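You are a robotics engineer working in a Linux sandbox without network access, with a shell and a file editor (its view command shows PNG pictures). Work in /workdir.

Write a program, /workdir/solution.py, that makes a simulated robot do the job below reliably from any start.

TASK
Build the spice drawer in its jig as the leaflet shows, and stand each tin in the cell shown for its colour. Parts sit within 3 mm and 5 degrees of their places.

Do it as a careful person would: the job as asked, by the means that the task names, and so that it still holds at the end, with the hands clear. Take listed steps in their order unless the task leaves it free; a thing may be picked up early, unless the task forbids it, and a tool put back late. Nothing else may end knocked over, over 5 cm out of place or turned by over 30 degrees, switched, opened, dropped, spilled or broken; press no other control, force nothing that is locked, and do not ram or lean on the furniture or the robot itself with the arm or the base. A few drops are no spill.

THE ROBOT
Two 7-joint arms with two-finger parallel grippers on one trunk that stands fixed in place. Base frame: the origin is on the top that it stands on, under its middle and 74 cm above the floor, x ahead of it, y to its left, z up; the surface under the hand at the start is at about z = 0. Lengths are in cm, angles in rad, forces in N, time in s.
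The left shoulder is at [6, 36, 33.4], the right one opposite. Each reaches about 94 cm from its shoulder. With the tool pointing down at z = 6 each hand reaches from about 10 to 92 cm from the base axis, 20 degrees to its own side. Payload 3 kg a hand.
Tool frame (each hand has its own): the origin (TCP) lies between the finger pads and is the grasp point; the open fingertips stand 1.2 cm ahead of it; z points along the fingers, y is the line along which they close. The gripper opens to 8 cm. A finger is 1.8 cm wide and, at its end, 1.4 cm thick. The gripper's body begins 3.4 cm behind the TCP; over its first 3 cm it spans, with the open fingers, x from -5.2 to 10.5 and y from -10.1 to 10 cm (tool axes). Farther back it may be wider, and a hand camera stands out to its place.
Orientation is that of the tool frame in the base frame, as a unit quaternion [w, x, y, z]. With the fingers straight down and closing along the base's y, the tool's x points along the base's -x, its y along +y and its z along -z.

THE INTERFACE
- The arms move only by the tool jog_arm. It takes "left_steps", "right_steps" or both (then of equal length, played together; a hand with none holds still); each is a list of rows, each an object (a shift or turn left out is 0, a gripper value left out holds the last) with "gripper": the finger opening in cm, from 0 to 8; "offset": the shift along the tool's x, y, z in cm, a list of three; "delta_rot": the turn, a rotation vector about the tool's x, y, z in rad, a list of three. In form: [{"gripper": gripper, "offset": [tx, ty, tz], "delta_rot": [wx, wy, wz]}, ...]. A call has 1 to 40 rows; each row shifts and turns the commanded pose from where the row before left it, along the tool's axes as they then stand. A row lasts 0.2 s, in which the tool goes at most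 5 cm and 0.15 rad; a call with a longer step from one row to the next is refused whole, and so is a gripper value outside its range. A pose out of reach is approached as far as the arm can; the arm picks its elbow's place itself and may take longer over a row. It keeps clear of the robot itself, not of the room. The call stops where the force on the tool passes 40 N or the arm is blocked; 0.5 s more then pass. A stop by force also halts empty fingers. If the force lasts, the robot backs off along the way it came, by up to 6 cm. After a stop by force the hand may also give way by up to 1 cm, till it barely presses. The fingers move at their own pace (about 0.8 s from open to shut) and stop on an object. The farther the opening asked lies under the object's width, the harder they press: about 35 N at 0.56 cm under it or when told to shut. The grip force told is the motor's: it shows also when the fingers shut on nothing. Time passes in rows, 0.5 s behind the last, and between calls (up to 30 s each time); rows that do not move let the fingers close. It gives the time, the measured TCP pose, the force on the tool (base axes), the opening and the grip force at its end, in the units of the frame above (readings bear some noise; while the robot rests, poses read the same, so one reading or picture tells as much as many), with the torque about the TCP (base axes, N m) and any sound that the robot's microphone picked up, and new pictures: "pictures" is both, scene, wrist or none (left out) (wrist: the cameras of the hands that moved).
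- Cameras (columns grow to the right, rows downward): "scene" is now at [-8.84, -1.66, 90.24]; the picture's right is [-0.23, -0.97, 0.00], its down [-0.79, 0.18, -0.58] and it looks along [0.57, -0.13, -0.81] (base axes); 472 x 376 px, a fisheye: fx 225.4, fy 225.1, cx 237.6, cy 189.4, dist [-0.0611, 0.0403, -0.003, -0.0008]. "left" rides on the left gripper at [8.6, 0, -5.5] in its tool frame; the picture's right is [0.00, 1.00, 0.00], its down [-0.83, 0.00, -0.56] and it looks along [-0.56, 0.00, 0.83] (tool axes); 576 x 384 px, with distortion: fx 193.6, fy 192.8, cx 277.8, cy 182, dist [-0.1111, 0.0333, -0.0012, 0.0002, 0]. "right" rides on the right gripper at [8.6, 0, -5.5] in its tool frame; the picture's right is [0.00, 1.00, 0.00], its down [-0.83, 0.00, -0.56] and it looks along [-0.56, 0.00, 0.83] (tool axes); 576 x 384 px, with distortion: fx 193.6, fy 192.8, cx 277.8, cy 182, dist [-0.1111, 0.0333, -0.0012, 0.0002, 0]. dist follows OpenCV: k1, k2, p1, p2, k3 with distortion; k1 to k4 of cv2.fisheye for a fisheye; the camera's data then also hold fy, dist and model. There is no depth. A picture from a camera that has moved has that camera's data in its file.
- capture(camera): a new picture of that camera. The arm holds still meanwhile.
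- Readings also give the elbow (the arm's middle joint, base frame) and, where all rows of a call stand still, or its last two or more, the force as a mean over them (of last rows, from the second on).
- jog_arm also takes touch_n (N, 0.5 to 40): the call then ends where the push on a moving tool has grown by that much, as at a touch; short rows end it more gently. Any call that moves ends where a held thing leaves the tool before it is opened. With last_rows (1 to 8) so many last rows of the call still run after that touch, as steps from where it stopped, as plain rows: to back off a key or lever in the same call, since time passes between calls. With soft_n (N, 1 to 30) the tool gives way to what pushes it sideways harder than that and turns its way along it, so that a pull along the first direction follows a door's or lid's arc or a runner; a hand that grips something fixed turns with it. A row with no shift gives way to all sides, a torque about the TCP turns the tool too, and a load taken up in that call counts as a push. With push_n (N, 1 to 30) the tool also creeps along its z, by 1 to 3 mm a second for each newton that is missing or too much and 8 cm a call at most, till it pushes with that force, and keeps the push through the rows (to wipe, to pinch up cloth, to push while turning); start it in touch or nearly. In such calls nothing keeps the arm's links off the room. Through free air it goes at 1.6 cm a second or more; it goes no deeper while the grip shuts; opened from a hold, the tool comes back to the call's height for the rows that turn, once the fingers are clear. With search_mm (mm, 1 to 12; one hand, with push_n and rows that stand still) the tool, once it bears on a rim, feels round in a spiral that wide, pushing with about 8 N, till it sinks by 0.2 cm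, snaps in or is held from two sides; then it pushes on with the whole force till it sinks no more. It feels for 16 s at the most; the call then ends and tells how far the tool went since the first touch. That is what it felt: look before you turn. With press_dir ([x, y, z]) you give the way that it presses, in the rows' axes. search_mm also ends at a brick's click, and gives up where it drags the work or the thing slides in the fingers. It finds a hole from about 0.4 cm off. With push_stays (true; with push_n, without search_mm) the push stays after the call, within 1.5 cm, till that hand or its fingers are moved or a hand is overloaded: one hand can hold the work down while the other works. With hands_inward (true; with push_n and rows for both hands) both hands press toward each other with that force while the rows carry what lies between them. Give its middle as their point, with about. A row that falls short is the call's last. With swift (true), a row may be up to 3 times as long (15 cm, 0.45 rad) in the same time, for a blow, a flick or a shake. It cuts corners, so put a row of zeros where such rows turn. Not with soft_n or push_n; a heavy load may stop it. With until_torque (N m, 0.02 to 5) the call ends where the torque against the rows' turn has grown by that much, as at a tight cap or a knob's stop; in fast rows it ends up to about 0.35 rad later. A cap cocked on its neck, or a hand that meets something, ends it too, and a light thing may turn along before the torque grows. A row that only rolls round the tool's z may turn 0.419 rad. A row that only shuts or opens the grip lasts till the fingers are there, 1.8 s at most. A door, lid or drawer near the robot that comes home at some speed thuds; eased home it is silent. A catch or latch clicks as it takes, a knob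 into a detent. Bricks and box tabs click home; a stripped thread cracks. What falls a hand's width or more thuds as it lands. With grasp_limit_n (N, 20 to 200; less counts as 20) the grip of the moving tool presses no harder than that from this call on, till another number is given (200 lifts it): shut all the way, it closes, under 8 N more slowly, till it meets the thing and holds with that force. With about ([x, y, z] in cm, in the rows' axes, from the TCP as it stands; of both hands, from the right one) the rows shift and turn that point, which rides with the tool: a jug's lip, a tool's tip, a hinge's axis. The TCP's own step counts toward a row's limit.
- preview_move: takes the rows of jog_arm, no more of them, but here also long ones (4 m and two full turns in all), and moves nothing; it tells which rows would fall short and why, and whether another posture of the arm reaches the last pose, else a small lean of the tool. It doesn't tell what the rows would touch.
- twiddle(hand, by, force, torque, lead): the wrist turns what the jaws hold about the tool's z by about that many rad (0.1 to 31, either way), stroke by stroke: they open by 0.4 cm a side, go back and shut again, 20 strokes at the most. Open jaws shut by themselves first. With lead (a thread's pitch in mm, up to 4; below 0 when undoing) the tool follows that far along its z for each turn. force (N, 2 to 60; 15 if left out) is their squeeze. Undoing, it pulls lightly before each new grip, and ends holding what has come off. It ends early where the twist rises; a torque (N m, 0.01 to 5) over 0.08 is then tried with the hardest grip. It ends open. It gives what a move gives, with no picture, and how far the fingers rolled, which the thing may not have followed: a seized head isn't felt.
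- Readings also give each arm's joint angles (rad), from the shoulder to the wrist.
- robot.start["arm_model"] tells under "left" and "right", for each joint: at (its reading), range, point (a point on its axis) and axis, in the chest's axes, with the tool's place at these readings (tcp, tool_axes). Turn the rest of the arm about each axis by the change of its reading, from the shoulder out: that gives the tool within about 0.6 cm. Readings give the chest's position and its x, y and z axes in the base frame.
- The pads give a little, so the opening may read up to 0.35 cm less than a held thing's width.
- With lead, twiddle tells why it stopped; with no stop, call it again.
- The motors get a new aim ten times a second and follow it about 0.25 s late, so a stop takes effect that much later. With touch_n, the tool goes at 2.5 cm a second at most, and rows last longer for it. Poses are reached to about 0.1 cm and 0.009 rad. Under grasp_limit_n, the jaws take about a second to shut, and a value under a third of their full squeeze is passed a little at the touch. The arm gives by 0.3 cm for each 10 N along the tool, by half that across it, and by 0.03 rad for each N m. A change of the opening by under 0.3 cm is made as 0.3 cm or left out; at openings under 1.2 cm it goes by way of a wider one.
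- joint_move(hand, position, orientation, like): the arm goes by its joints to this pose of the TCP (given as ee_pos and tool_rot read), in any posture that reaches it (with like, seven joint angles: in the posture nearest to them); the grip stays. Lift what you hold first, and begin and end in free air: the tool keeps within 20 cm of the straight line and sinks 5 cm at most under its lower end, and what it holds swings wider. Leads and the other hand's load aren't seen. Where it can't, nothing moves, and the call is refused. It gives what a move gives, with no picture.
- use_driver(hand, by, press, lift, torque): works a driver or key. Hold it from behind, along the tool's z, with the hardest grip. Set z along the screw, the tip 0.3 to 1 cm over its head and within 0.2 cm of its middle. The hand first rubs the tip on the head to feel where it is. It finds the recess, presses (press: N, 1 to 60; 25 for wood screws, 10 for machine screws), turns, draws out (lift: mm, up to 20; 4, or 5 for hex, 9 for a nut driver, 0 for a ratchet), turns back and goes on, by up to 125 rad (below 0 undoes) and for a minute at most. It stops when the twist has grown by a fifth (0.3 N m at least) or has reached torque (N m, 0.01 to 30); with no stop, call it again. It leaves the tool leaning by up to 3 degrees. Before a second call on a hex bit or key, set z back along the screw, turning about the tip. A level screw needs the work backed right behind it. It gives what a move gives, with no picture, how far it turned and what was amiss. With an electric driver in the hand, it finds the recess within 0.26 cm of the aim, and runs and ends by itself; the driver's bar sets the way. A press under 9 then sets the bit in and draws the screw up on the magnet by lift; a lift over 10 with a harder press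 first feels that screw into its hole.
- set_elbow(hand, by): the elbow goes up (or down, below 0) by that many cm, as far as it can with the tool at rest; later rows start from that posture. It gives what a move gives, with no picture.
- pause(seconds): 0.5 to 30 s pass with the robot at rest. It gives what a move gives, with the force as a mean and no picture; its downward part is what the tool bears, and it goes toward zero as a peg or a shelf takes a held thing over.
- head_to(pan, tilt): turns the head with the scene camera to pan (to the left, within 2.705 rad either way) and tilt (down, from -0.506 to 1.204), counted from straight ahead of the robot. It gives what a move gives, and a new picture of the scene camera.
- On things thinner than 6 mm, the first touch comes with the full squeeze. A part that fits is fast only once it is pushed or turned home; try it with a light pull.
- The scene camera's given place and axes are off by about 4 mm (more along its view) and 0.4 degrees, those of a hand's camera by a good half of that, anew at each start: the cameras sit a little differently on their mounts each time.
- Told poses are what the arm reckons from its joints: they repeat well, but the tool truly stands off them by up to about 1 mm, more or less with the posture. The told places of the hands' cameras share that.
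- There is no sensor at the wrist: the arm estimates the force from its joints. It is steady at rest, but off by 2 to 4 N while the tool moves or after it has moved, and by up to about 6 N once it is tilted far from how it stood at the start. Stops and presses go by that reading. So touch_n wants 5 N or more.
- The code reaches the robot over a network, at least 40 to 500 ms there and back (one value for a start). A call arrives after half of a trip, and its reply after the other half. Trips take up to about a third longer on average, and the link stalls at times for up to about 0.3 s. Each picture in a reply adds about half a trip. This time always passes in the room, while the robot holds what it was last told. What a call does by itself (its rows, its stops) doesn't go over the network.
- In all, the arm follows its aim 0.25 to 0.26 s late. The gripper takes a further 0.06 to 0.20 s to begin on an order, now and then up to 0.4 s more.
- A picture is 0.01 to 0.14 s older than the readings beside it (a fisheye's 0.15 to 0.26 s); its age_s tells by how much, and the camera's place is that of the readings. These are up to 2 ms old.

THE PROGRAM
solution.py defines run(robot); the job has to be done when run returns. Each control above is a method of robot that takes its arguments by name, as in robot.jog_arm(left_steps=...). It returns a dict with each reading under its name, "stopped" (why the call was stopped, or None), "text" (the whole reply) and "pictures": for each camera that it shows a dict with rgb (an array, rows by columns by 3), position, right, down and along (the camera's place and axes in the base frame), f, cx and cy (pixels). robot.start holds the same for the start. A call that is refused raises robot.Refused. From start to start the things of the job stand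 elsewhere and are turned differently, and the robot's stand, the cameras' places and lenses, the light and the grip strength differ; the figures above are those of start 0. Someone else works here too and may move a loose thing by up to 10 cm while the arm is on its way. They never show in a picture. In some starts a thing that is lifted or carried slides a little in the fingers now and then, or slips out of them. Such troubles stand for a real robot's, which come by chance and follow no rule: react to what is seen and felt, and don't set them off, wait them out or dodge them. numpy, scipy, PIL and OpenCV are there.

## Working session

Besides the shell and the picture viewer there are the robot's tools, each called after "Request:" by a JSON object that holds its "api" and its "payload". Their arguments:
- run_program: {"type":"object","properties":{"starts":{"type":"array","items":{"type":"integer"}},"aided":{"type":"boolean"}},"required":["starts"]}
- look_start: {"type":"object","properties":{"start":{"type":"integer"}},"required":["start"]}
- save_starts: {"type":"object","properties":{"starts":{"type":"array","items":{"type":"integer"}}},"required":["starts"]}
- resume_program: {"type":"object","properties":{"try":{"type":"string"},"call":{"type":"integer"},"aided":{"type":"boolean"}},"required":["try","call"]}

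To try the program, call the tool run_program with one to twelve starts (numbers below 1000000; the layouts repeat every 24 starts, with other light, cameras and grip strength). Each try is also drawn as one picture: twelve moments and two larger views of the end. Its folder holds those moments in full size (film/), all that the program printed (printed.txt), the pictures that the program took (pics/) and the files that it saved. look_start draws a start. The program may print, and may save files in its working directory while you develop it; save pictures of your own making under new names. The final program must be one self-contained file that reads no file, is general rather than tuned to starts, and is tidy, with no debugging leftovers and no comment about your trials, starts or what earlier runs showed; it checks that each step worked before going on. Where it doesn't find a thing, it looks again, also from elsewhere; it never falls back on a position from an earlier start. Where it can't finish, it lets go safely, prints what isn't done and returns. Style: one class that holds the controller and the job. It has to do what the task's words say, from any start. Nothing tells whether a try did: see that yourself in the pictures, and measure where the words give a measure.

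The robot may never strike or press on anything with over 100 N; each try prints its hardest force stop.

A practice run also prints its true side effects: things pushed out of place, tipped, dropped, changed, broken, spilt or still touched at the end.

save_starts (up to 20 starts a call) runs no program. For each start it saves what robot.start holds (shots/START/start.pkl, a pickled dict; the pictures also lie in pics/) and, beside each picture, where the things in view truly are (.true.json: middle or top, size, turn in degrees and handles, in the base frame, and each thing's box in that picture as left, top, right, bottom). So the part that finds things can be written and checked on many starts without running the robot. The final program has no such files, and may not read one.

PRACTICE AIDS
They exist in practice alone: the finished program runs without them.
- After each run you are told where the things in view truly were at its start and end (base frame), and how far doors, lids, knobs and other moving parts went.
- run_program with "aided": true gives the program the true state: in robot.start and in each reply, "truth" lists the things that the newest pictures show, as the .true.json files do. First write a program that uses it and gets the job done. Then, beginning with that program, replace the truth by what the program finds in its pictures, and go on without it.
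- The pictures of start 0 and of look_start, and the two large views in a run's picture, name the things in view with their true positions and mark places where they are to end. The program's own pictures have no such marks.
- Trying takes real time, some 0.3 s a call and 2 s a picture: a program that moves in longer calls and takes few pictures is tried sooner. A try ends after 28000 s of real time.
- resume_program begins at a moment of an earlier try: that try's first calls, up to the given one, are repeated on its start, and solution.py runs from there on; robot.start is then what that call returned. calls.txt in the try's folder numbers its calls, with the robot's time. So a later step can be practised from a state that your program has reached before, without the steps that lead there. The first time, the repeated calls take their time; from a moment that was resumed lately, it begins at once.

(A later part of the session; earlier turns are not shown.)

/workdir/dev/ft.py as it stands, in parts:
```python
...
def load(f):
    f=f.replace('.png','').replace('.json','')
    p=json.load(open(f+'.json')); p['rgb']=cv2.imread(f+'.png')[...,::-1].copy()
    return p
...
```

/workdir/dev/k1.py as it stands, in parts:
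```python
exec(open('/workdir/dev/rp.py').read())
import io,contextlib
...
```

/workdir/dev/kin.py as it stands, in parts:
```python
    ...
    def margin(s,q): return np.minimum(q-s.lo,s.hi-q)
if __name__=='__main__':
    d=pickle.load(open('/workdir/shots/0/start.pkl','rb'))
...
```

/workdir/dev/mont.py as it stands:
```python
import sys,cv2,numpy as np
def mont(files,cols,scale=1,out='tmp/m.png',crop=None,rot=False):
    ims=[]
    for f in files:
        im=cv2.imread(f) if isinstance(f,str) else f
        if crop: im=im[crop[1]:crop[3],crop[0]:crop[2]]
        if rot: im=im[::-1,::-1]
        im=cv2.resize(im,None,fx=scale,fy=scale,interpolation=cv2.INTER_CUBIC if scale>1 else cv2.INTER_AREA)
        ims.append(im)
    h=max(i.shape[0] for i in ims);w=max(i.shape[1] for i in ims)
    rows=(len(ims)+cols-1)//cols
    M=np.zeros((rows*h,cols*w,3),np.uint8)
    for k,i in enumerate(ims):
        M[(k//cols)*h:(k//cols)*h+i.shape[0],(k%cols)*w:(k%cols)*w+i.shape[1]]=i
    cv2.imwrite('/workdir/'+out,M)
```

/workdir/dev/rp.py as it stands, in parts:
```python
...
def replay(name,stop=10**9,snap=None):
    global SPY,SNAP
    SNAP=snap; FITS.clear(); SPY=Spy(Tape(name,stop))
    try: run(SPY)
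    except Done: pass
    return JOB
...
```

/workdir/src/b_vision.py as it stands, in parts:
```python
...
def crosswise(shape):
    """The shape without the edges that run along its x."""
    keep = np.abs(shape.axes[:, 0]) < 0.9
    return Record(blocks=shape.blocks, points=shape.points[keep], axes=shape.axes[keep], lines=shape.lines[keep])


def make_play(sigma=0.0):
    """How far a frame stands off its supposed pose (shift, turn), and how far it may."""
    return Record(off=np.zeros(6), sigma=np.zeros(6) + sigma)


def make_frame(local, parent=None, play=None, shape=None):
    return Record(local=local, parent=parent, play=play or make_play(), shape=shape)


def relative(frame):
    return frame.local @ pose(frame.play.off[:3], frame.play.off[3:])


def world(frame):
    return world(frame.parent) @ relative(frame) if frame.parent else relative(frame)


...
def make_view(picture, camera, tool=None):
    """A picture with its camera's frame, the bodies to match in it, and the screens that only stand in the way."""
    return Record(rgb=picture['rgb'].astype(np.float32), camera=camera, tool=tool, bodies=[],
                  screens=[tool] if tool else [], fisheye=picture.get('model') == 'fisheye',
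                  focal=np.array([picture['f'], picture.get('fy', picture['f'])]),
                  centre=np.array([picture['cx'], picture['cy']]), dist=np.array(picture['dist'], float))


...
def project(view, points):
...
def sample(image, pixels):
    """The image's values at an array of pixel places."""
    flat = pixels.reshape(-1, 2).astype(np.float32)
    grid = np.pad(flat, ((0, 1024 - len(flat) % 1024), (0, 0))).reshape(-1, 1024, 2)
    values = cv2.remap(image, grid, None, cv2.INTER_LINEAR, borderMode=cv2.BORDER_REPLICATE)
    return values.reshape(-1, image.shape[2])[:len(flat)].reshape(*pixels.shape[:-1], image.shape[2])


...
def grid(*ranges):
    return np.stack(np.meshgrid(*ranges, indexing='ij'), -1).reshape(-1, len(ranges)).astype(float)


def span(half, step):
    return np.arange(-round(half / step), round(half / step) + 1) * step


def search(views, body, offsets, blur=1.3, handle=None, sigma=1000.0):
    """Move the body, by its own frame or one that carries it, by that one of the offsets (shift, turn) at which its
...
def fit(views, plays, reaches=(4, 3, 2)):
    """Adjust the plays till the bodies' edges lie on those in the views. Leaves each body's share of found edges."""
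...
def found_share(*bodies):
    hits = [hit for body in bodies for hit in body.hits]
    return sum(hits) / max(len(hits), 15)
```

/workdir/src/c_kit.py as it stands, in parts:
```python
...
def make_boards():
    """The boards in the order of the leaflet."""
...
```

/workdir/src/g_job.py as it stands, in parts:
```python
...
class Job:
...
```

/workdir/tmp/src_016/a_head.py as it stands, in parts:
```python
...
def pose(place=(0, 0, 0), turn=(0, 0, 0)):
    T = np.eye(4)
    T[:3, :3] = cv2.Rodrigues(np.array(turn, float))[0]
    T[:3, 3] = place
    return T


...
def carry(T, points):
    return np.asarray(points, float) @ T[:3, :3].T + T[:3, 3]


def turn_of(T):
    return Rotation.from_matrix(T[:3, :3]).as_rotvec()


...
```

View /workdir/tmp/m.png

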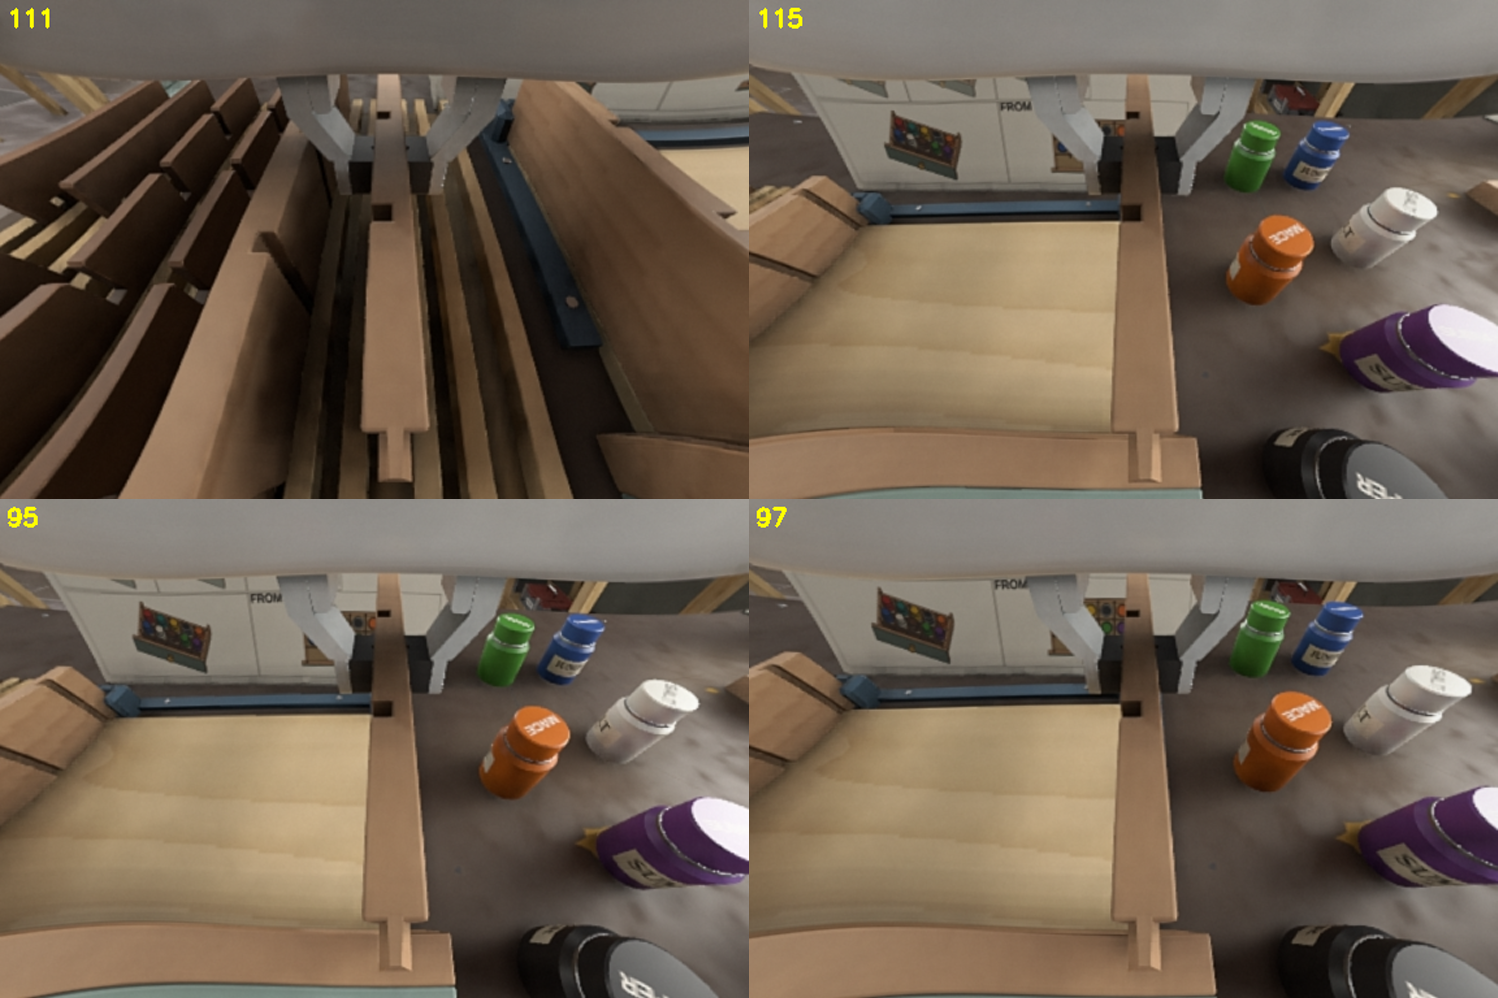

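```bash
cd /workdir/dev && cat rp.py; cat k7.py | head -60; cat ft.py | head -60
```

```text
"""offline replay: python -i rp.py RUN [stop_call]; replies are matched by order and kind"""
exec(open('/workdir/dev/ft.py').read())
exec(compile(open('/workdir/dev/spy.py').read(),'spy.py','exec'))
class Done(BaseException): pass
class Tape:
    class Refused(Exception): pass
    def __init__(s,run,stop=10**9):
        s.start,s.log=pickle.load(open(f'/workdir/runs/{run}/log.pkl','rb')); s.k=0; s.stop=stop
    def __getattr__(s,name):
        def call(**kw):
            if s.k>=min(len(s.log),s.stop): raise Done()
            n,_,r=s.log[s.k]
            if n!=name:
                print('DIVERGED at',s.k+1,n,name); raise Done()
            s.k+=1
            if isinstance(r,str): raise s.Refused(r)
            for p in r.get('pictures',{}).values():
                if p['rgb'].ndim<3: p['rgb']=cv2.imdecode(p['rgb'],1)
            return r
        return call
FITS=[]
_fit=fit
def fit(views,plays,*a,**k):
    _fit(views,plays,*a,**k)
    if SNAP: FITS.append((SPY.n,[overlay(v,SNAP[0]) for v in views[-2:]]) if SPY.n>=SNAP[1] else (SPY.n,[]))
SNAP=None
def replay(name,stop=10**9,snap=None):
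    global SPY,SNAP
    SNAP=snap; FITS.clear(); SPY=Spy(Tape(name,stop))
    try: run(SPY)
    except Done: pass
    return JOB
if sys.argv[0].endswith('rp.py'):
    replay(sys.argv[1],int(sys.argv[2]) if len(sys.argv)>2 else 10**9)
exec(open('/workdir/dev/ft.py').read())
PH=pickle.load(open('../tmp/ph16a.pkl','rb'))+pickle.load(open('../tmp/ph16b.pkl','rb'))+sum([pickle.load(open(f'../tmp/ph17{k}.pkl','rb'))[0] for k in 'ab'],[])
B={b.name:b for b in make_boards()}
np.set_printoptions(precision=2,formatter={'float':lambda x:'%5.2f'%x})
def est(v,shape,shown,sig,wide=None,ssig=None,fshape=None):
    sw=make_frame(pose(),v.tool,make_play(sig)); body=make_frame(shown,sw,shape=shape); v.bodies,v.screens=[body],[v.tool]
    if wide is not None: search([v],body,wide,1.0,sw,np.array(ssig))
    body.shape=fshape or shape
    fit([v],[sw.play],(3,2)); return relative(sw),found_share(body)
t0=time.time()
W=grid(span(.6,.05),[0],span(.6,.15)+.3,[0],span(.15,.015),[0])
for p in PH[int(sys.argv[1])::2]:
    b=B[p['name']]; V=p['views']
    for v in V: v.rgb=v.rgb.astype(np.float32)
    T,sh=est(V[0],crosswise(b.shape),p['local'],HELD,grid(span(1,.05),[0],[0],[0],[0],[0]),.3,b.shape); L=T@p['local']
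    line='%s%s %s %d %s'%(p['run'][1:3],p['run'][9:],p['name'][:7],V[0].n,T[[0,2],3])
    for nm,shape in (('all',b.shape),('crs',crosswise(b.shape))):
        out=[]
        for v in V:
            T,sh=est(v,shape,L,(.1,.01,.05,.001,.02,.001),W,(.1,1,.05,1,.02,1),b.shape); e=carry(L,[(-b.half,0,0),(b.half,0,0)]); m=np.linalg.norm(carry(T,e)-e,axis=1).max()
            out.append('%d'%(10*m+.5) if m<.35 else '[%d:%.2f,%.2f,%.3f]'%(v.n,T[0,3],T[2,3],turn_of(T)[1]))
        line+=' | '+' '.join(out)
    print(line)
print(time.time()-t0)
import sys,glob,json,os,pickle,time; sys.path.insert(0,'/workdir/dev')
for _f in sorted(glob.glob('/workdir/src/[a-z]_*.py')): exec(compile(open(_f).read(),_f,'exec'))
from mont import mont
np.set_printoptions(precision=3,suppress=True,linewidth=170)
def load(f):
    f=f.replace('.png','').replace('.json','')
    p=json.load(open(f+'.json')); p['rgb']=cv2.imread(f+'.png')[...,::-1].copy()
    return p
def start(i): return pickle.load(open(f'/workdir/shots/{i}/start.pkl','rb'))
def told_mount(d,h):
    T=pose(d[h+'_ee_pos']); T[:3,:3]=Rotation.from_matrix(np.array(d['arm_model'][h]['tool_axes']).T).as_matrix()
    return inverse(T)@told_pose(d['pictures'][h])
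def handview(f,M,mp,w,sig=(.05,.05,.05,.0015,.0015,.0015)):
    p=load(f); tool=make_frame(told_pose(p)@inverse(M),play=make_play(sig),shape=gripper_shape(w))
    v=make_view(p,make_frame(M,tool,mp),tool); v.name=f
    return v
def sceneview(f):
    p=load(f) if isinstance(f,str) else f
    return make_view(p,make_frame(told_pose(p),play=make_play((.4,.4,.5,.005,.005,.005))))
def overlay(v,s=2,reach=3,rot=True):
    im=cv2.resize(np.clip(v.rgb,0,255).astype(np.uint8)[...,::-1],None,fx=s,fy=s,interpolation=cv2.INTER_CUBIC)
    for b,(P,A,L) in zip(v.bodies,visible_edges(v) if v.bodies else []):
        if not len(P): continue
        T=world(b); px,n=edge_normals(v,carry(T,P),A@T[:3,:3].T); o,t=snap(v,px,n,reach)
        for a,nn,oo,tt in zip(px,n,o,t):
            c=(0,255,0) if abs(oo)<1.2 and tt>.15 else (0,0,255) if tt>.15 else (255,0,0)
            f=lambda q:tuple(int(round(x*16)) for x in (q+.5)*s-.5)
            cv2.circle(im,f(a),18,c,-1,cv2.LINE_AA,4)
            if tt>.15: cv2.line(im,f(a),f(a+nn*oo),(0,255,255),1,cv2.LINE_AA,4)
    return im[::-1,::-1].copy() if rot and not v.fisheye else im
def edge_table(views,shape,reach=4,minn=8):
    D={}
    for v in views:
        for b,(P,A,L) in zip(v.bodies,visible_edges(v)):
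            if b.shape is not shape or not len(P): continue
            T=world(b); W=carry(T,P); px,n=edge_normals(v,W,A@T[:3,:3].T); o,t=snap(v,px,n,reach)
            rate=((project(v,W+0.001*np.eye(3)[:,None])-px)*n).sum(-1).T/0.001@T[:3,:3]
            for k in range(len(P)):
                if t[k]>.2: D.setdefault(L[k],[]).append(np.r_[rate[k],o[k],t[k]])
    for l,r in sorted(D.items()):
        r=np.array(r)
        if len(r)<minn: continue
        x=np.zeros(3)
        for _ in range(8):
            w=r[:,4]/(1+((r[:,3]-r[:,:3]@x)/.7)**2); H=r[:,:3].T@(r[:,:3]*w[:,None])+np.eye(3)*60; x=np.linalg.solve(H,r[:,:3].T@(w*r[:,3]))
        P=shape.points[shape.lines==l]
        print('xyz'[shape.axes[shape.lines==l][0].argmax()],np.round(P.mean(0),2),len(r),'shift',np.round(x,2),'sd',np.round(np.sqrt(np.diag(np.linalg.inv(H))),2),'mad %.2f'%np.median(np.abs(r[:,3]-r[:,:3]@x)))
JY={6:-3,13:-3,14:-3,15:-3,16:-3,17:-3,19:-3,5:2,9:2,0:17,3:17,11:17,7:27}
def JJ(i):
    i%=24
    return (25. if i in (8,17) else 30.),float(JY.get(i,7))
RECS={int(f.split('start')[1].split('/')[0]):f for f in sorted(glob.glob('/workdir/runs/01[12]_start*/rec.pkl'))}
def rec(i):
    r=pickle.load(open(RECS[i],'rb')); mp={h:make_play((.17,.17,.17,.003,.003,.003)) for h in ('left','right')}; V=[]
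    for tag,h,p,w,ql,qr in r['pics']:
        if h=='scene': v=sceneview(p)
        else:
            M=told_mount(r['start'],h); tool=make_frame(told_pose(p)@inverse(M),play=make_play((.05,.05,.05,.0015,.0015,.0015)),shape=gripper_shape(max(w,.1)))
            v=make_view(p,make_frame(M,tool,mp[h]),tool)
        v.tag=tag; v.hand=h; v.q={'left':ql,'right':qr}; V.append(v)
```

```bash
cd /workdir/dev && cat > m1.py <<'E'
exec(open('/workdir/dev/rp.py').read().split("if sys.argv[0]")[0])
import io,contextlib
out=[]
_hold=Job.hold; _sf=Job.sits_fast
def slim(v,n):
    v=make_view(dict(rgb=v.rgb,f=v.focal[0],fy=v.focal[1],cx=v.centre[0],cy=v.centre[1],dist=v.dist),None,make_frame(world(v.tool),shape=v.tool.shape)) if 0 else v
    tool=make_frame(world(v.tool),shape=v.tool.shape)
    return Record(rgb=v.rgb.astype(np.uint8),camera=make_frame(relative(v.camera),tool),tool=tool,bodies=[],screens=[tool],fisheye=False,focal=v.focal,centre=v.centre,dist=v.dist,n=n)
_slip=Job.slip
def slip(s,b,v,o):
    if len(o)==1: out.append(dict(run=RUN,name=b.name,local=relative(b.frame),views=[]))
    out[-1]['views'].append(slim(v,SPY.n))
    return _slip(s,b,v,o)
Job.slip=slip
for RUN in sys.argv[2:]:
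    with contextlib.redirect_stdout(io.StringIO()) as f: replay(RUN)
    print(RUN,len(out),f.getvalue()[-150:])
pickle.dump(out,open(sys.argv[1],'wb'))
E
python m1.py ../tmp/ph18a.pkl 018_start17 018_start6 & python m1.py ../tmp/ph18b.pkl 018_start5 018_start7; wait
```

```text
018_start17 7  go into its slots')
RuntimeError: the right side does not go into its slots
END 1 0 cpu 38 RuntimeError('the right side does not go into its slots')

018_start6 17 d pose now l [42.93, 5.9, 5.64] [-1.8, -0.7, 0.9]
  #353 seated short divider 4 T short d [40.6, 5.9, 2.6] y0.0 t0 [0.8, 4.4] t 681.3
END 9 0 cpu 78 

018_start5 3 me} arm was stopped on its way')
RuntimeError: the left arm was stopped on its way
END 1 0 cpu 37 RuntimeError('the left arm was stopped on its way')

018_start7 12 ose now l [42.74, 36.09, 5.66] [-0.6, 1.1, 4.0]
  #300 seated short divider 4 T short d [40.7, 36.1, 2.6] y-1.0 t0 [0.8, 4.4] t 545.5
END 9 0 cpu 80 
```

```bash
cd /workdir/dev && cat > m2.py <<'E'
exec(open('/workdir/dev/ft.py').read())
PH=pickle.load(open('../tmp/ph16a.pkl','rb'))+pickle.load(open('../tmp/ph16b.pkl','rb'))+sum([pickle.load(open(f'../tmp/ph17{k}.pkl','rb'))[0] for k in 'ab'],[])+pickle.load(open('../tmp/ph18a.pkl','rb'))+pickle.load(open('../tmp/ph18b.pkl','rb'))
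B={b.name:b for b in make_boards()}
def strip(p,v):
    b=B[p['name']]; xs=np.arange(-9,10,.025); ys=np.arange(-.8,.8,.04)
    z=carry(p['local'],(0,0,b.height))[2]
    P=grid(ys,xs,[z])[:,[1,0,2]]
    im=sample(v.rgb.astype(np.float32),project(v,carry(world(v.tool),P))).reshape(len(ys),len(xs),3)
    im=np.ascontiguousarray(np.clip(im*1.3,0,255).astype(np.uint8)[...,::-1])
    cv2.putText(im,'%s%s %s %d'%(p['run'][1:3],p['run'][9:],p['name'][:5],v.n),(2,12),0,.4,(0,255,255),1)
    return im
if __name__=='__main__' and len(sys.argv)>1:
    for k,p in enumerate(PH): print(k,p['run'][1:3],p['run'][9:],p['name'][:7],[v.n for v in p['views']][0],len(p['views']),end=' | ')
    ims=[strip(PH[int(k)],v) for k in sys.argv[1:] for v in PH[int(k)]['views']]
    h=(len(ims)+1)//2; ims+=[ims[0]*0]*(2*h-len(ims))
    cv2.imwrite('../tmp/m.png',np.hstack([np.vstack(ims[:h]),np.vstack(ims[h:])]))
E
python m2.py 0 >/dev/null; python - <<'E'
import sys; sys.argv=['x']
exec(open('/workdir/dev/m2.py').read())
print(len(PH)); print([(k,p['run'][1:3]+p['run'][9:],p['name'][:5],p['views'][0].n) for k,p in enumerate(PH) if p['run'][:3]=='018'][:20])
E
```

```text
80
[(51, '1817', 'left ', 48), (52, '1817', 'right', 89), (53, '1817', 'right', 111), (54, '1817', 'right', 129), (55, '1817', 'right', 147), (56, '1817', 'right', 165), (57, '1817', 'right', 183), (58, '186', 'left ', 48), (59, '186', 'right', 77), (60, '186', 'back', 110), (61, '186', 'rear ', 135), (62, '186', 'rear ', 171), (63, '186', 'front', 196), (64, '186', 'short', 221), (65, '186', 'short', 250), (66, '186', 'short', 289), (67, '186', 'short', 330), (68, '185', 'left ', 48), (69, '185', 'right', 81), (70, '185', 'right', 99)]
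```

```bash
cd /workdir/dev && python m2.py 52 53 54 60 61 62 64 66 67 >/dev/null
```

```text
(no output)
```

View /workdir/tmp/m.png

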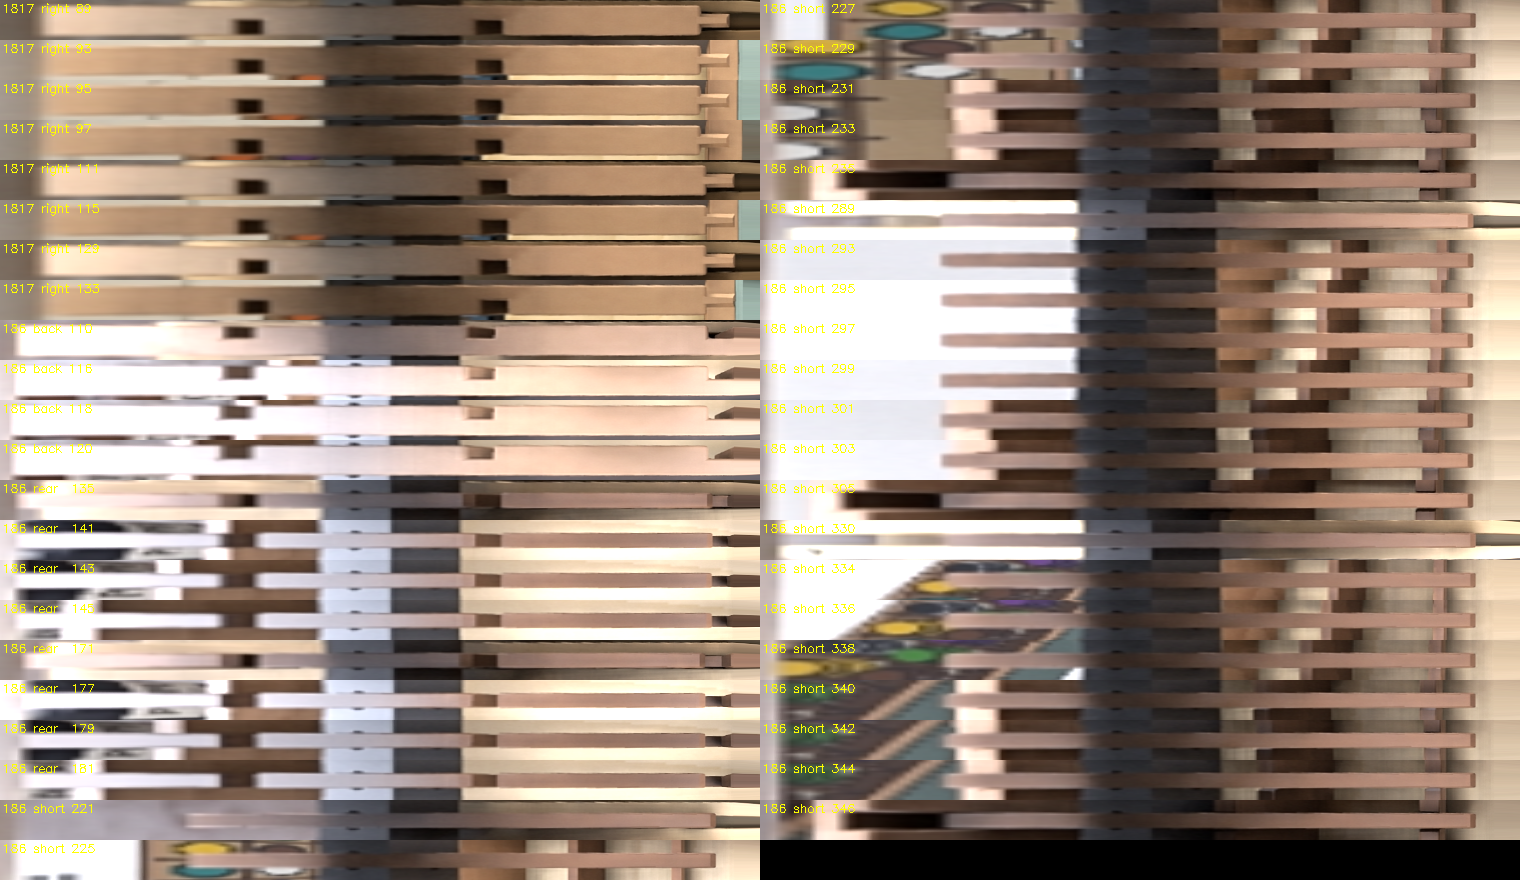

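```bash
cd /workdir/dev && cat > m3.py <<'E'
import sys; A=sys.argv[1:]; sys.argv=['x']
exec(open('/workdir/dev/m2.py').read())
np.set_printoptions(precision=2,formatter={'float':lambda x:'%5.2f'%x})
SIG=(.1,.01,.05,.001,.02,.001)
def est(v,shape,shown,wide):
    sw=make_frame(pose(),v.tool,make_play(SIG)); body=make_frame(shown,sw,shape=crosswise(shape)); v.bodies,v.screens=[body],[v.tool]
    if wide is not None: search([v],body,wide,1.0,sw,np.array((.1,1,.05,1,.02,1)))
    body.shape=shape
    fit([v],[sw.play],(3,2)); sh=found_share(body); T=relative(sw)
    body.shape=crosswise(shape); fit([v],[make_play(1)],(2,))
    return T,sh,np.mean(body.hits) if len(body.hits) else 0
W=grid(span(.6,.05),[0],span(.6,.15)+.3,[0],span(.15,.015),[0])
R=[]
for k in range(int(A[0]),len(PH),2):
    p=PH[k]; b=B[p['name']]; V=p['views']
    for v in V: v.rgb=v.rgb.astype(np.float32)
    T,sh,cs0=est(V[0],b.shape,p['local'],None); L=T@p['local']
    for v in V[1:]:
        r=[k,v.n,cs0]
        for w in (None,W):
            T,sh,cs=est(v,b.shape,L,w); r+=[T[0,3],T[2,3],100*turn_of(T)[1],sh,cs]
        R.append(r)
pickle.dump(R,open('../tmp/m3_%s.pkl'%A[0],'wb'))
E
python m3.py 0 & python m3.py 1; wait; cat > m4.py <<'E'
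import sys; sys.argv=['x']
exec(open('/workdir/dev/m2.py').read())
R=np.array(sorted(pickle.load(open('../tmp/m3_0.pkl','rb'))+pickle.load(open('../tmp/m3_1.pkl','rb'))))
print(len(R))
for r in R:
    p=PH[int(r[0])]; lim=3.2 if B[p['name']].half>10 else 8.5
    bad=lambda q: abs(q[0])>.25 or abs(q[1])>.4 or abs(q[2])>lim or q[3]<.45
    if bad(r[3:8]) or bad(r[8:]) or r[7]<.5: print(int(r[0]),p['run'][1:3],p['run'][9:],p['name'][:7],int(r[1]),'ref %.2f'%r[2],r[3:8].round(2),'*'*int(bad(r[3:8])),r[8:].round(2),'*'*int(bad(r[8:])))
E
python m4.py
```

```text
494
4 16 6 back 186 ref 0.67 [-0.01 -0.    0.29  0.8   0.92]  [-0.01 -0.27 -7.19  0.84  0.75] *
12 16 8 front l 224 ref 0.61 [-0.02  0.04 -1.28  0.63  0.54]  [ 0.58  0.31 -3.82  0.8   0.78] *
12 16 8 front l 226 ref 0.61 [-0.    0.02 -1.19  0.6   0.5 ]  [-0.01  0.76 -9.96  0.64  0.57] *
12 16 8 front l 228 ref 0.61 [-0.01  0.05 -1.03  0.68  0.55]  [-0.01  0.77 -9.79  0.64  0.57] *
12 16 8 front l 230 ref 0.61 [-0.01  0.05 -1.06  0.69  0.65]  [-0.01  0.77 -9.78  0.65  0.57] *
12 16 8 front l 232 ref 0.61 [-0.02  0.04 -1.34  0.66  0.62]  [-0.01  0.77 -9.79  0.66  0.57] *
12 16 8 front l 234 ref 0.61 [-0.03 -0.01  0.69  0.67  0.39]  [-0.06  0.78 -4.53  0.65  0.57] *
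18 16 0 short d 208 ref 0.79 [-0.02 -0.01  0.72  0.89  0.87]  [-0.3  -0.17 -2.38  0.87  0.78] *
20 16 0 short d 257 ref 0.87 [ 0.04 -0.02  1.4   0.8   0.71]  [-0.45 -0.17 -0.4   0.88  0.89] *
20 16 0 short d 263 ref 0.87 [-0.02 -0.01 -0.04  0.79  0.81]  [-0.45 -0.03 -5.12  0.79  0.88] *
21 16 0 short d 281 ref 0.94 [-0.   -0.02  1.43  0.86  0.73]  [-0.27 -0.02  1.47  0.87  0.84] *
21 16 0 short d 285 ref 0.94 [ 0.01 -0.02  1.72  0.81  0.79]  [-0.25 -0.15  1.9   0.83  0.85] *
22 16 0 short d 313 ref 0.86 [-0.   -0.   -0.63  0.89  0.69]  [-0.31 -0.17 -5.12  0.88  0.94] *
25 17 6 right s 95 ref 0.87 [-0.01  0.01  0.09  0.93  0.86]  [-0.02 -0.14 -3.71  0.94  0.89] *
26 17 6 back 122 ref 0.69 [-0.02  0.06 -2.18  0.95  1.  ]  [-0.02  0.01 -3.97  1.    1.  ] *
26 17 6 back 124 ref 0.69 [-0.02  0.05 -0.81  0.72  0.67]  [-0.02  0.01 -5.44  0.99  1.  ] *
39 17 0 left si 72 ref 0.68 [0.01 0.   0.59 0.84 0.71]  [-0.12 -0.11 -5.72  0.93  0.88] *
39 17 0 left si 74 ref 0.68 [ 0.05 -0.02  0.5   0.85  1.  ]  [-0.1  -0.11 -5.45  0.87  1.  ] *
39 17 0 left si 82 ref 0.68 [-0.01  0.02 -2.46  0.93  0.93]  [-0.1   0.08 -3.25  0.9   0.9 ] *
39 17 0 left si 84 ref 0.68 [-0.03  0.01 -2.44  0.98  0.87]  [-0.22  0.13 -4.08  0.83  0.89] *
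40 17 0 right s 123 ref 0.88 [-0.05 -0.02 -2.94  0.72  0.65]  [-0.06  0.02 -5.91  0.89  1.  ] *
45 17 0 short d 264 ref 0.75 [ 0.    0.   -0.08  0.67  0.19]  [-0.08 -0.01 -0.89  0.75  0.61] 
47 17 0 short d 322 ref 0.87 [ 0.01 -0.01  0.74  0.84  0.56]  [-0.3  -0.02 -2.53  0.81  0.62] *
47 17 0 short d 328 ref 0.87 [-0.02 -0.    0.37  0.74  0.56]  [-0.49  0.01  2.91  0.84  0.81] *
52 18 17 right s 97 ref 0.84 [-0.02  0.02  0.21  0.98  0.87]  [ 0.09 -0.28 -4.31  0.95  0.78] *
53 18 17 right s 115 ref 0.81 [-0.01  0.03  0.1   0.96  0.81]  [ 0.09 -0.27 -4.33  0.94  0.71] *
54 18 17 right s 133 ref 0.81 [0.02 0.   0.3  0.95 0.75]  [ 0.   -0.15 -3.43  0.94  0.83] *
55 18 17 right s 151 ref 0.88 [0.01 0.01 0.12 0.98 0.88]  [ 0.13 -0.27 -4.19  0.96  0.89] *
56 18 17 right s 169 ref 0.82 [0.02 0.01 0.46 0.96 0.81]  [ 0.08 -0.26 -4.38  0.98  0.89] *
57 18 17 right s 187 ref 0.88 [-0.01  0.03  0.25  0.96  0.81]  [-0.02 -0.14 -3.94  0.88  0.78] *
61 18 6 rear lo 145 ref 0.81 [-0.   -0.01  0.05  0.9   0.75]  [0.12 0.01 3.36 0.95 0.84] *
69 18 5 right s 85 ref 0.90 [-0.02 -0.    1.9   0.2   0.44] * [ 0.13 -0.12  3.37  0.2   0.65] *
72 18 7 right s 84 ref 0.50 [ 0.01 -0.02  0.07  0.75  0.39]  [ 0.01 -0.    0.37  0.79  0.39] 
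72 18 7 right s 86 ref 0.50 [ 0.01 -0.03 -0.05  0.71  0.26]  [ 0.   -0.02 -0.35  0.73  0.29] 
72 18 7 right s 88 ref 0.50 [ 0.01 -0.03 -0.03  0.73  0.29]  [-0.   -0.02 -0.3   0.78  0.38] 
72 18 7 right s 90 ref 0.50 [ 0.01 -0.03  0.02  0.71  0.29]  [ 0.01 -0.03  0.02  0.71  0.29] 
72 18 7 right s 92 ref 0.50 [ 0.   -0.03 -0.04  0.72  0.32]  [ 0.   -0.03 -0.04  0.72  0.32] 
72 18 7 right s 94 ref 0.50 [-0.03 -0.01 -0.28  0.75  0.42]  [-0.02  0.   -0.07  0.8   0.42] 
```

```bash
cd /workdir/dev && cat > m5.py <<'E'
import sys; A=sys.argv[1:]; sys.argv=['x']
exec(open('/workdir/dev/m2.py').read())
np.set_printoptions(precision=2,formatter={'float':lambda x:'%5.2f'%x})
def steps(view, points):
    """points (..., n, 3) in tool frame, rows along the board"""
    image = np.log(cv2.GaussianBlur(view.rgb, (0, 0), 0.8) + 12)
    s = np.diff(sample(image, project(view, carry(world(view.tool), points))), axis=-2) * 30
    return s / (np.linalg.norm(s, axis=-1, keepdims=True) + 1)
def top_points(b, L, v):
    eye=relative(v.camera)[:3,3]; z=carry(L,(0,0,b.height))[2]
    xs=eye[0]-(z-eye[2])*np.tan(np.arange(-.15,1.27,.005))
    ends=carry(L,grid((-b.half-.15,b.half+.15),[0],[b.height]))[:,0]
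    xs=xs[(xs>ends.min())&(xs<ends.max())]
    ys=np.array([-.3,.3])*b.thick
    return grid(ys,xs,[z])[:,[1,0,2]].reshape(2,-1,3)
W=grid(span(.5,.025),[0],span(.6,.1)+.3,[0],span(.2,.01),[0])
Rm=Rotation.from_rotvec(W[:,3:]).as_matrix().transpose(0,2,1)
R=[]
for k in range(int(A[0]),len(PH),2):
    p=PH[k]; b=B[p['name']]; V=p['views']
    for v in V: v.rgb=v.rgb.astype(np.float32)
    P=top_points(b,p['local'],V[0]); ref=steps(V[0],P)
    Q=(P.reshape(-1,3)@Rm+W[:,None,:3]).reshape(len(W),*P.shape)
    for v in V[1:]:
        S=np.concatenate([np.einsum('olnc,lnc->oln',steps(v,q),ref).clip(0).sum((1,2)) for q in np.array_split(Q,20)])
        R.append((k,v.n,(ref**2).sum(),S.astype(np.float16)))
    if len(A)>1: break
pickle.dump(R,open('../tmp/m5_%s.pkl'%A[0],'wb'))
E
time python m5.py 52 1
```

```text
real	0m4.588s
user	0m3.874s
sys	0m0.998s
```

```bash
cd /workdir/dev && (python m5.py 0 & python m5.py 1; wait); cat > m6.py <<'E'
import sys; A=sys.argv[1:]; sys.argv=['x']
exec(open('/workdir/dev/m2.py').read())
np.set_printoptions(precision=2,formatter={'float':lambda x:'%5.2f'%x})
W=grid(span(.5,.025),[0],span(.6,.1)+.3,[0],span(.2,.01),[0])
R=sorted(pickle.load(open('../tmp/m5_0.pkl','rb'))+pickle.load(open('../tmp/m5_1.pkl','rb')),key=lambda r:r[:2])
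z=np.abs(W).sum(1).argmin(); wt=float(A[0])
prior=-wt*np.log1p(((W/np.array([.1,1,.05,1,.02,1]))**2).sum(1))
for k,n,s0,S in R:
    S=S.astype(float)/s0; p=PH[k]; j=(S+prior).argmax(); o=W[j]
    if abs(o[0])>.11 or abs(o[2])>.15 or abs(o[4])>.015 or S[j]<.4: print(k,p['run'][1:3],p['run'][9:],p['name'][:7],n,'s0 %.0f zero %.2f best %.2f'%(s0,S[z],S[j]),o[[0,2,4]])
E
python m6.py 0.03
```

```text
10 16 8 back 150 s0 67 zero 0.39 best 0.39 [ 0.00 -0.00  0.00]
10 16 8 back 152 s0 67 zero 0.34 best 0.34 [ 0.00 -0.00  0.00]
10 16 8 back 154 s0 67 zero 0.33 best 0.36 [-0.10 -0.00  0.00]
10 16 8 back 156 s0 67 zero 0.34 best 0.35 [ 0.00 -0.00  0.01]
10 16 8 back 158 s0 67 zero 0.33 best 0.34 [ 0.00 -0.00  0.01]
10 16 8 back 160 s0 67 zero 0.35 best 0.36 [ 0.00 -0.00  0.01]
12 16 8 front l 224 s0 72 zero 0.38 best 0.69 [ 0.23  0.20  0.02]
12 16 8 front l 226 s0 72 zero 0.42 best 0.69 [ 0.05  0.30  0.00]
12 16 8 front l 228 s0 72 zero 0.43 best 0.68 [ 0.03  0.30 -0.01]
12 16 8 front l 230 s0 72 zero 0.43 best 0.72 [-0.03  0.40  0.00]
12 16 8 front l 232 s0 72 zero 0.43 best 0.70 [ 0.05  0.30  0.00]
12 16 8 front l 234 s0 72 zero 0.47 best 0.68 [ 0.03  0.40  0.05]
18 16 0 short d 214 s0 69 zero 0.60 best 0.66 [ 0.08 -0.00 -0.02]
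19 16 0 short d 236 s0 65 zero 0.53 best 0.67 [ 0.03 -0.10  0.11]
21 16 0 short d 287 s0 69 zero 0.55 best 0.64 [ 0.12 -0.00  0.02]
22 16 0 short d 313 s0 70 zero 0.56 best 0.63 [ 0.12 -0.00  0.00]
26 17 6 back 122 s0 56 zero 0.44 best 0.58 [-0.03 -0.00 -0.04]
26 17 6 back 124 s0 56 zero 0.41 best 0.59 [ 0.00 -0.00 -0.06]
29 17 8 back 149 s0 65 zero 0.32 best 0.32 [ 0.00 -0.00  0.00]
29 17 8 back 151 s0 65 zero 0.28 best 0.31 [-0.05 -0.00  0.00]
29 17 8 back 153 s0 65 zero 0.29 best 0.32 [-0.05 -0.00  0.00]
29 17 8 back 155 s0 65 zero 0.29 best 0.32 [-0.05 -0.00  0.00]
29 17 8 back 157 s0 65 zero 0.30 best 0.33 [-0.05 -0.00  0.00]
29 17 8 back 159 s0 65 zero 0.37 best 0.39 [-0.03 -0.00  0.00]
35 17 8 short d 338 s0 53 zero 0.81 best 0.85 [-0.12 -0.00  0.00]
36 17 8 short d 364 s0 52 zero 0.85 best 0.89 [-0.03 -0.00 -0.02]
38 17 8 short d 444 s0 50 zero 0.78 best 0.82 [-0.12 -0.00  0.01]
38 17 8 short d 446 s0 50 zero 0.78 best 0.83 [-0.12 -0.00  0.01]
38 17 8 short d 450 s0 50 zero 0.79 best 0.88 [-0.08 -0.00  0.08]
38 17 8 short d 452 s0 50 zero 0.80 best 0.90 [-0.08 -0.00  0.08]
38 17 8 short d 454 s0 50 zero 0.79 best 0.86 [-0.10 -0.00  0.05]
38 17 8 short d 456 s0 50 zero 0.78 best 0.81 [-0.12 -0.00  0.01]
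38 17 8 short d 458 s0 50 zero 0.78 best 0.82 [-0.12 -0.00  0.00]
39 17 0 left si 80 s0 77 zero 0.74 best 0.80 [-0.03 -0.00 -0.03]
39 17 0 left si 82 s0 77 zero 0.69 best 0.74 [-0.03 -0.00 -0.02]
40 17 0 right s 123 s0 83 zero 0.58 best 0.65 [-0.05 -0.00 -0.03]
43 17 0 rear lo 209 s0 98 zero 0.61 best 0.64 [-0.12 -0.00 -0.01]
45 17 0 short d 262 s0 60 zero 0.63 best 0.70 [-0.12 -0.00  0.01]
45 17 0 short d 266 s0 60 zero 0.60 best 0.69 [-0.12 -0.00 -0.02]
50 17 0 short d 417 s0 61 zero 0.55 best 0.60 [-0.12 -0.00  0.00]
50 17 0 short d 419 s0 61 zero 0.54 best 0.58 [-0.12 -0.00  0.00]
50 17 0 short d 421 s0 61 zero 0.52 best 0.59 [-0.12 -0.00  0.01]
77 18 7 short d 225 s0 55 zero 0.59 best 0.63 [-0.10 -0.00  0.02]
77 18 7 short d 227 s0 55 zero 0.59 best 0.64 [-0.12 -0.00  0.00]
77 18 7 short d 229 s0 55 zero 0.58 best 0.65 [-0.12 -0.00 -0.01]
77 18 7 short d 231 s0 55 zero 0.59 best 0.68 [-0.12 -0.00  0.02]
78 18 7 short d 258 s0 58 zero 0.60 best 0.64 [-0.12 -0.00  0.00]
78 18 7 short d 264 s0 58 zero 0.59 best 0.63 [-0.12 -0.00  0.00]
```

```bash
cd /workdir/dev && python m2.py 12 26 39 40 10 >/dev/null
```

```text
(no output)
```

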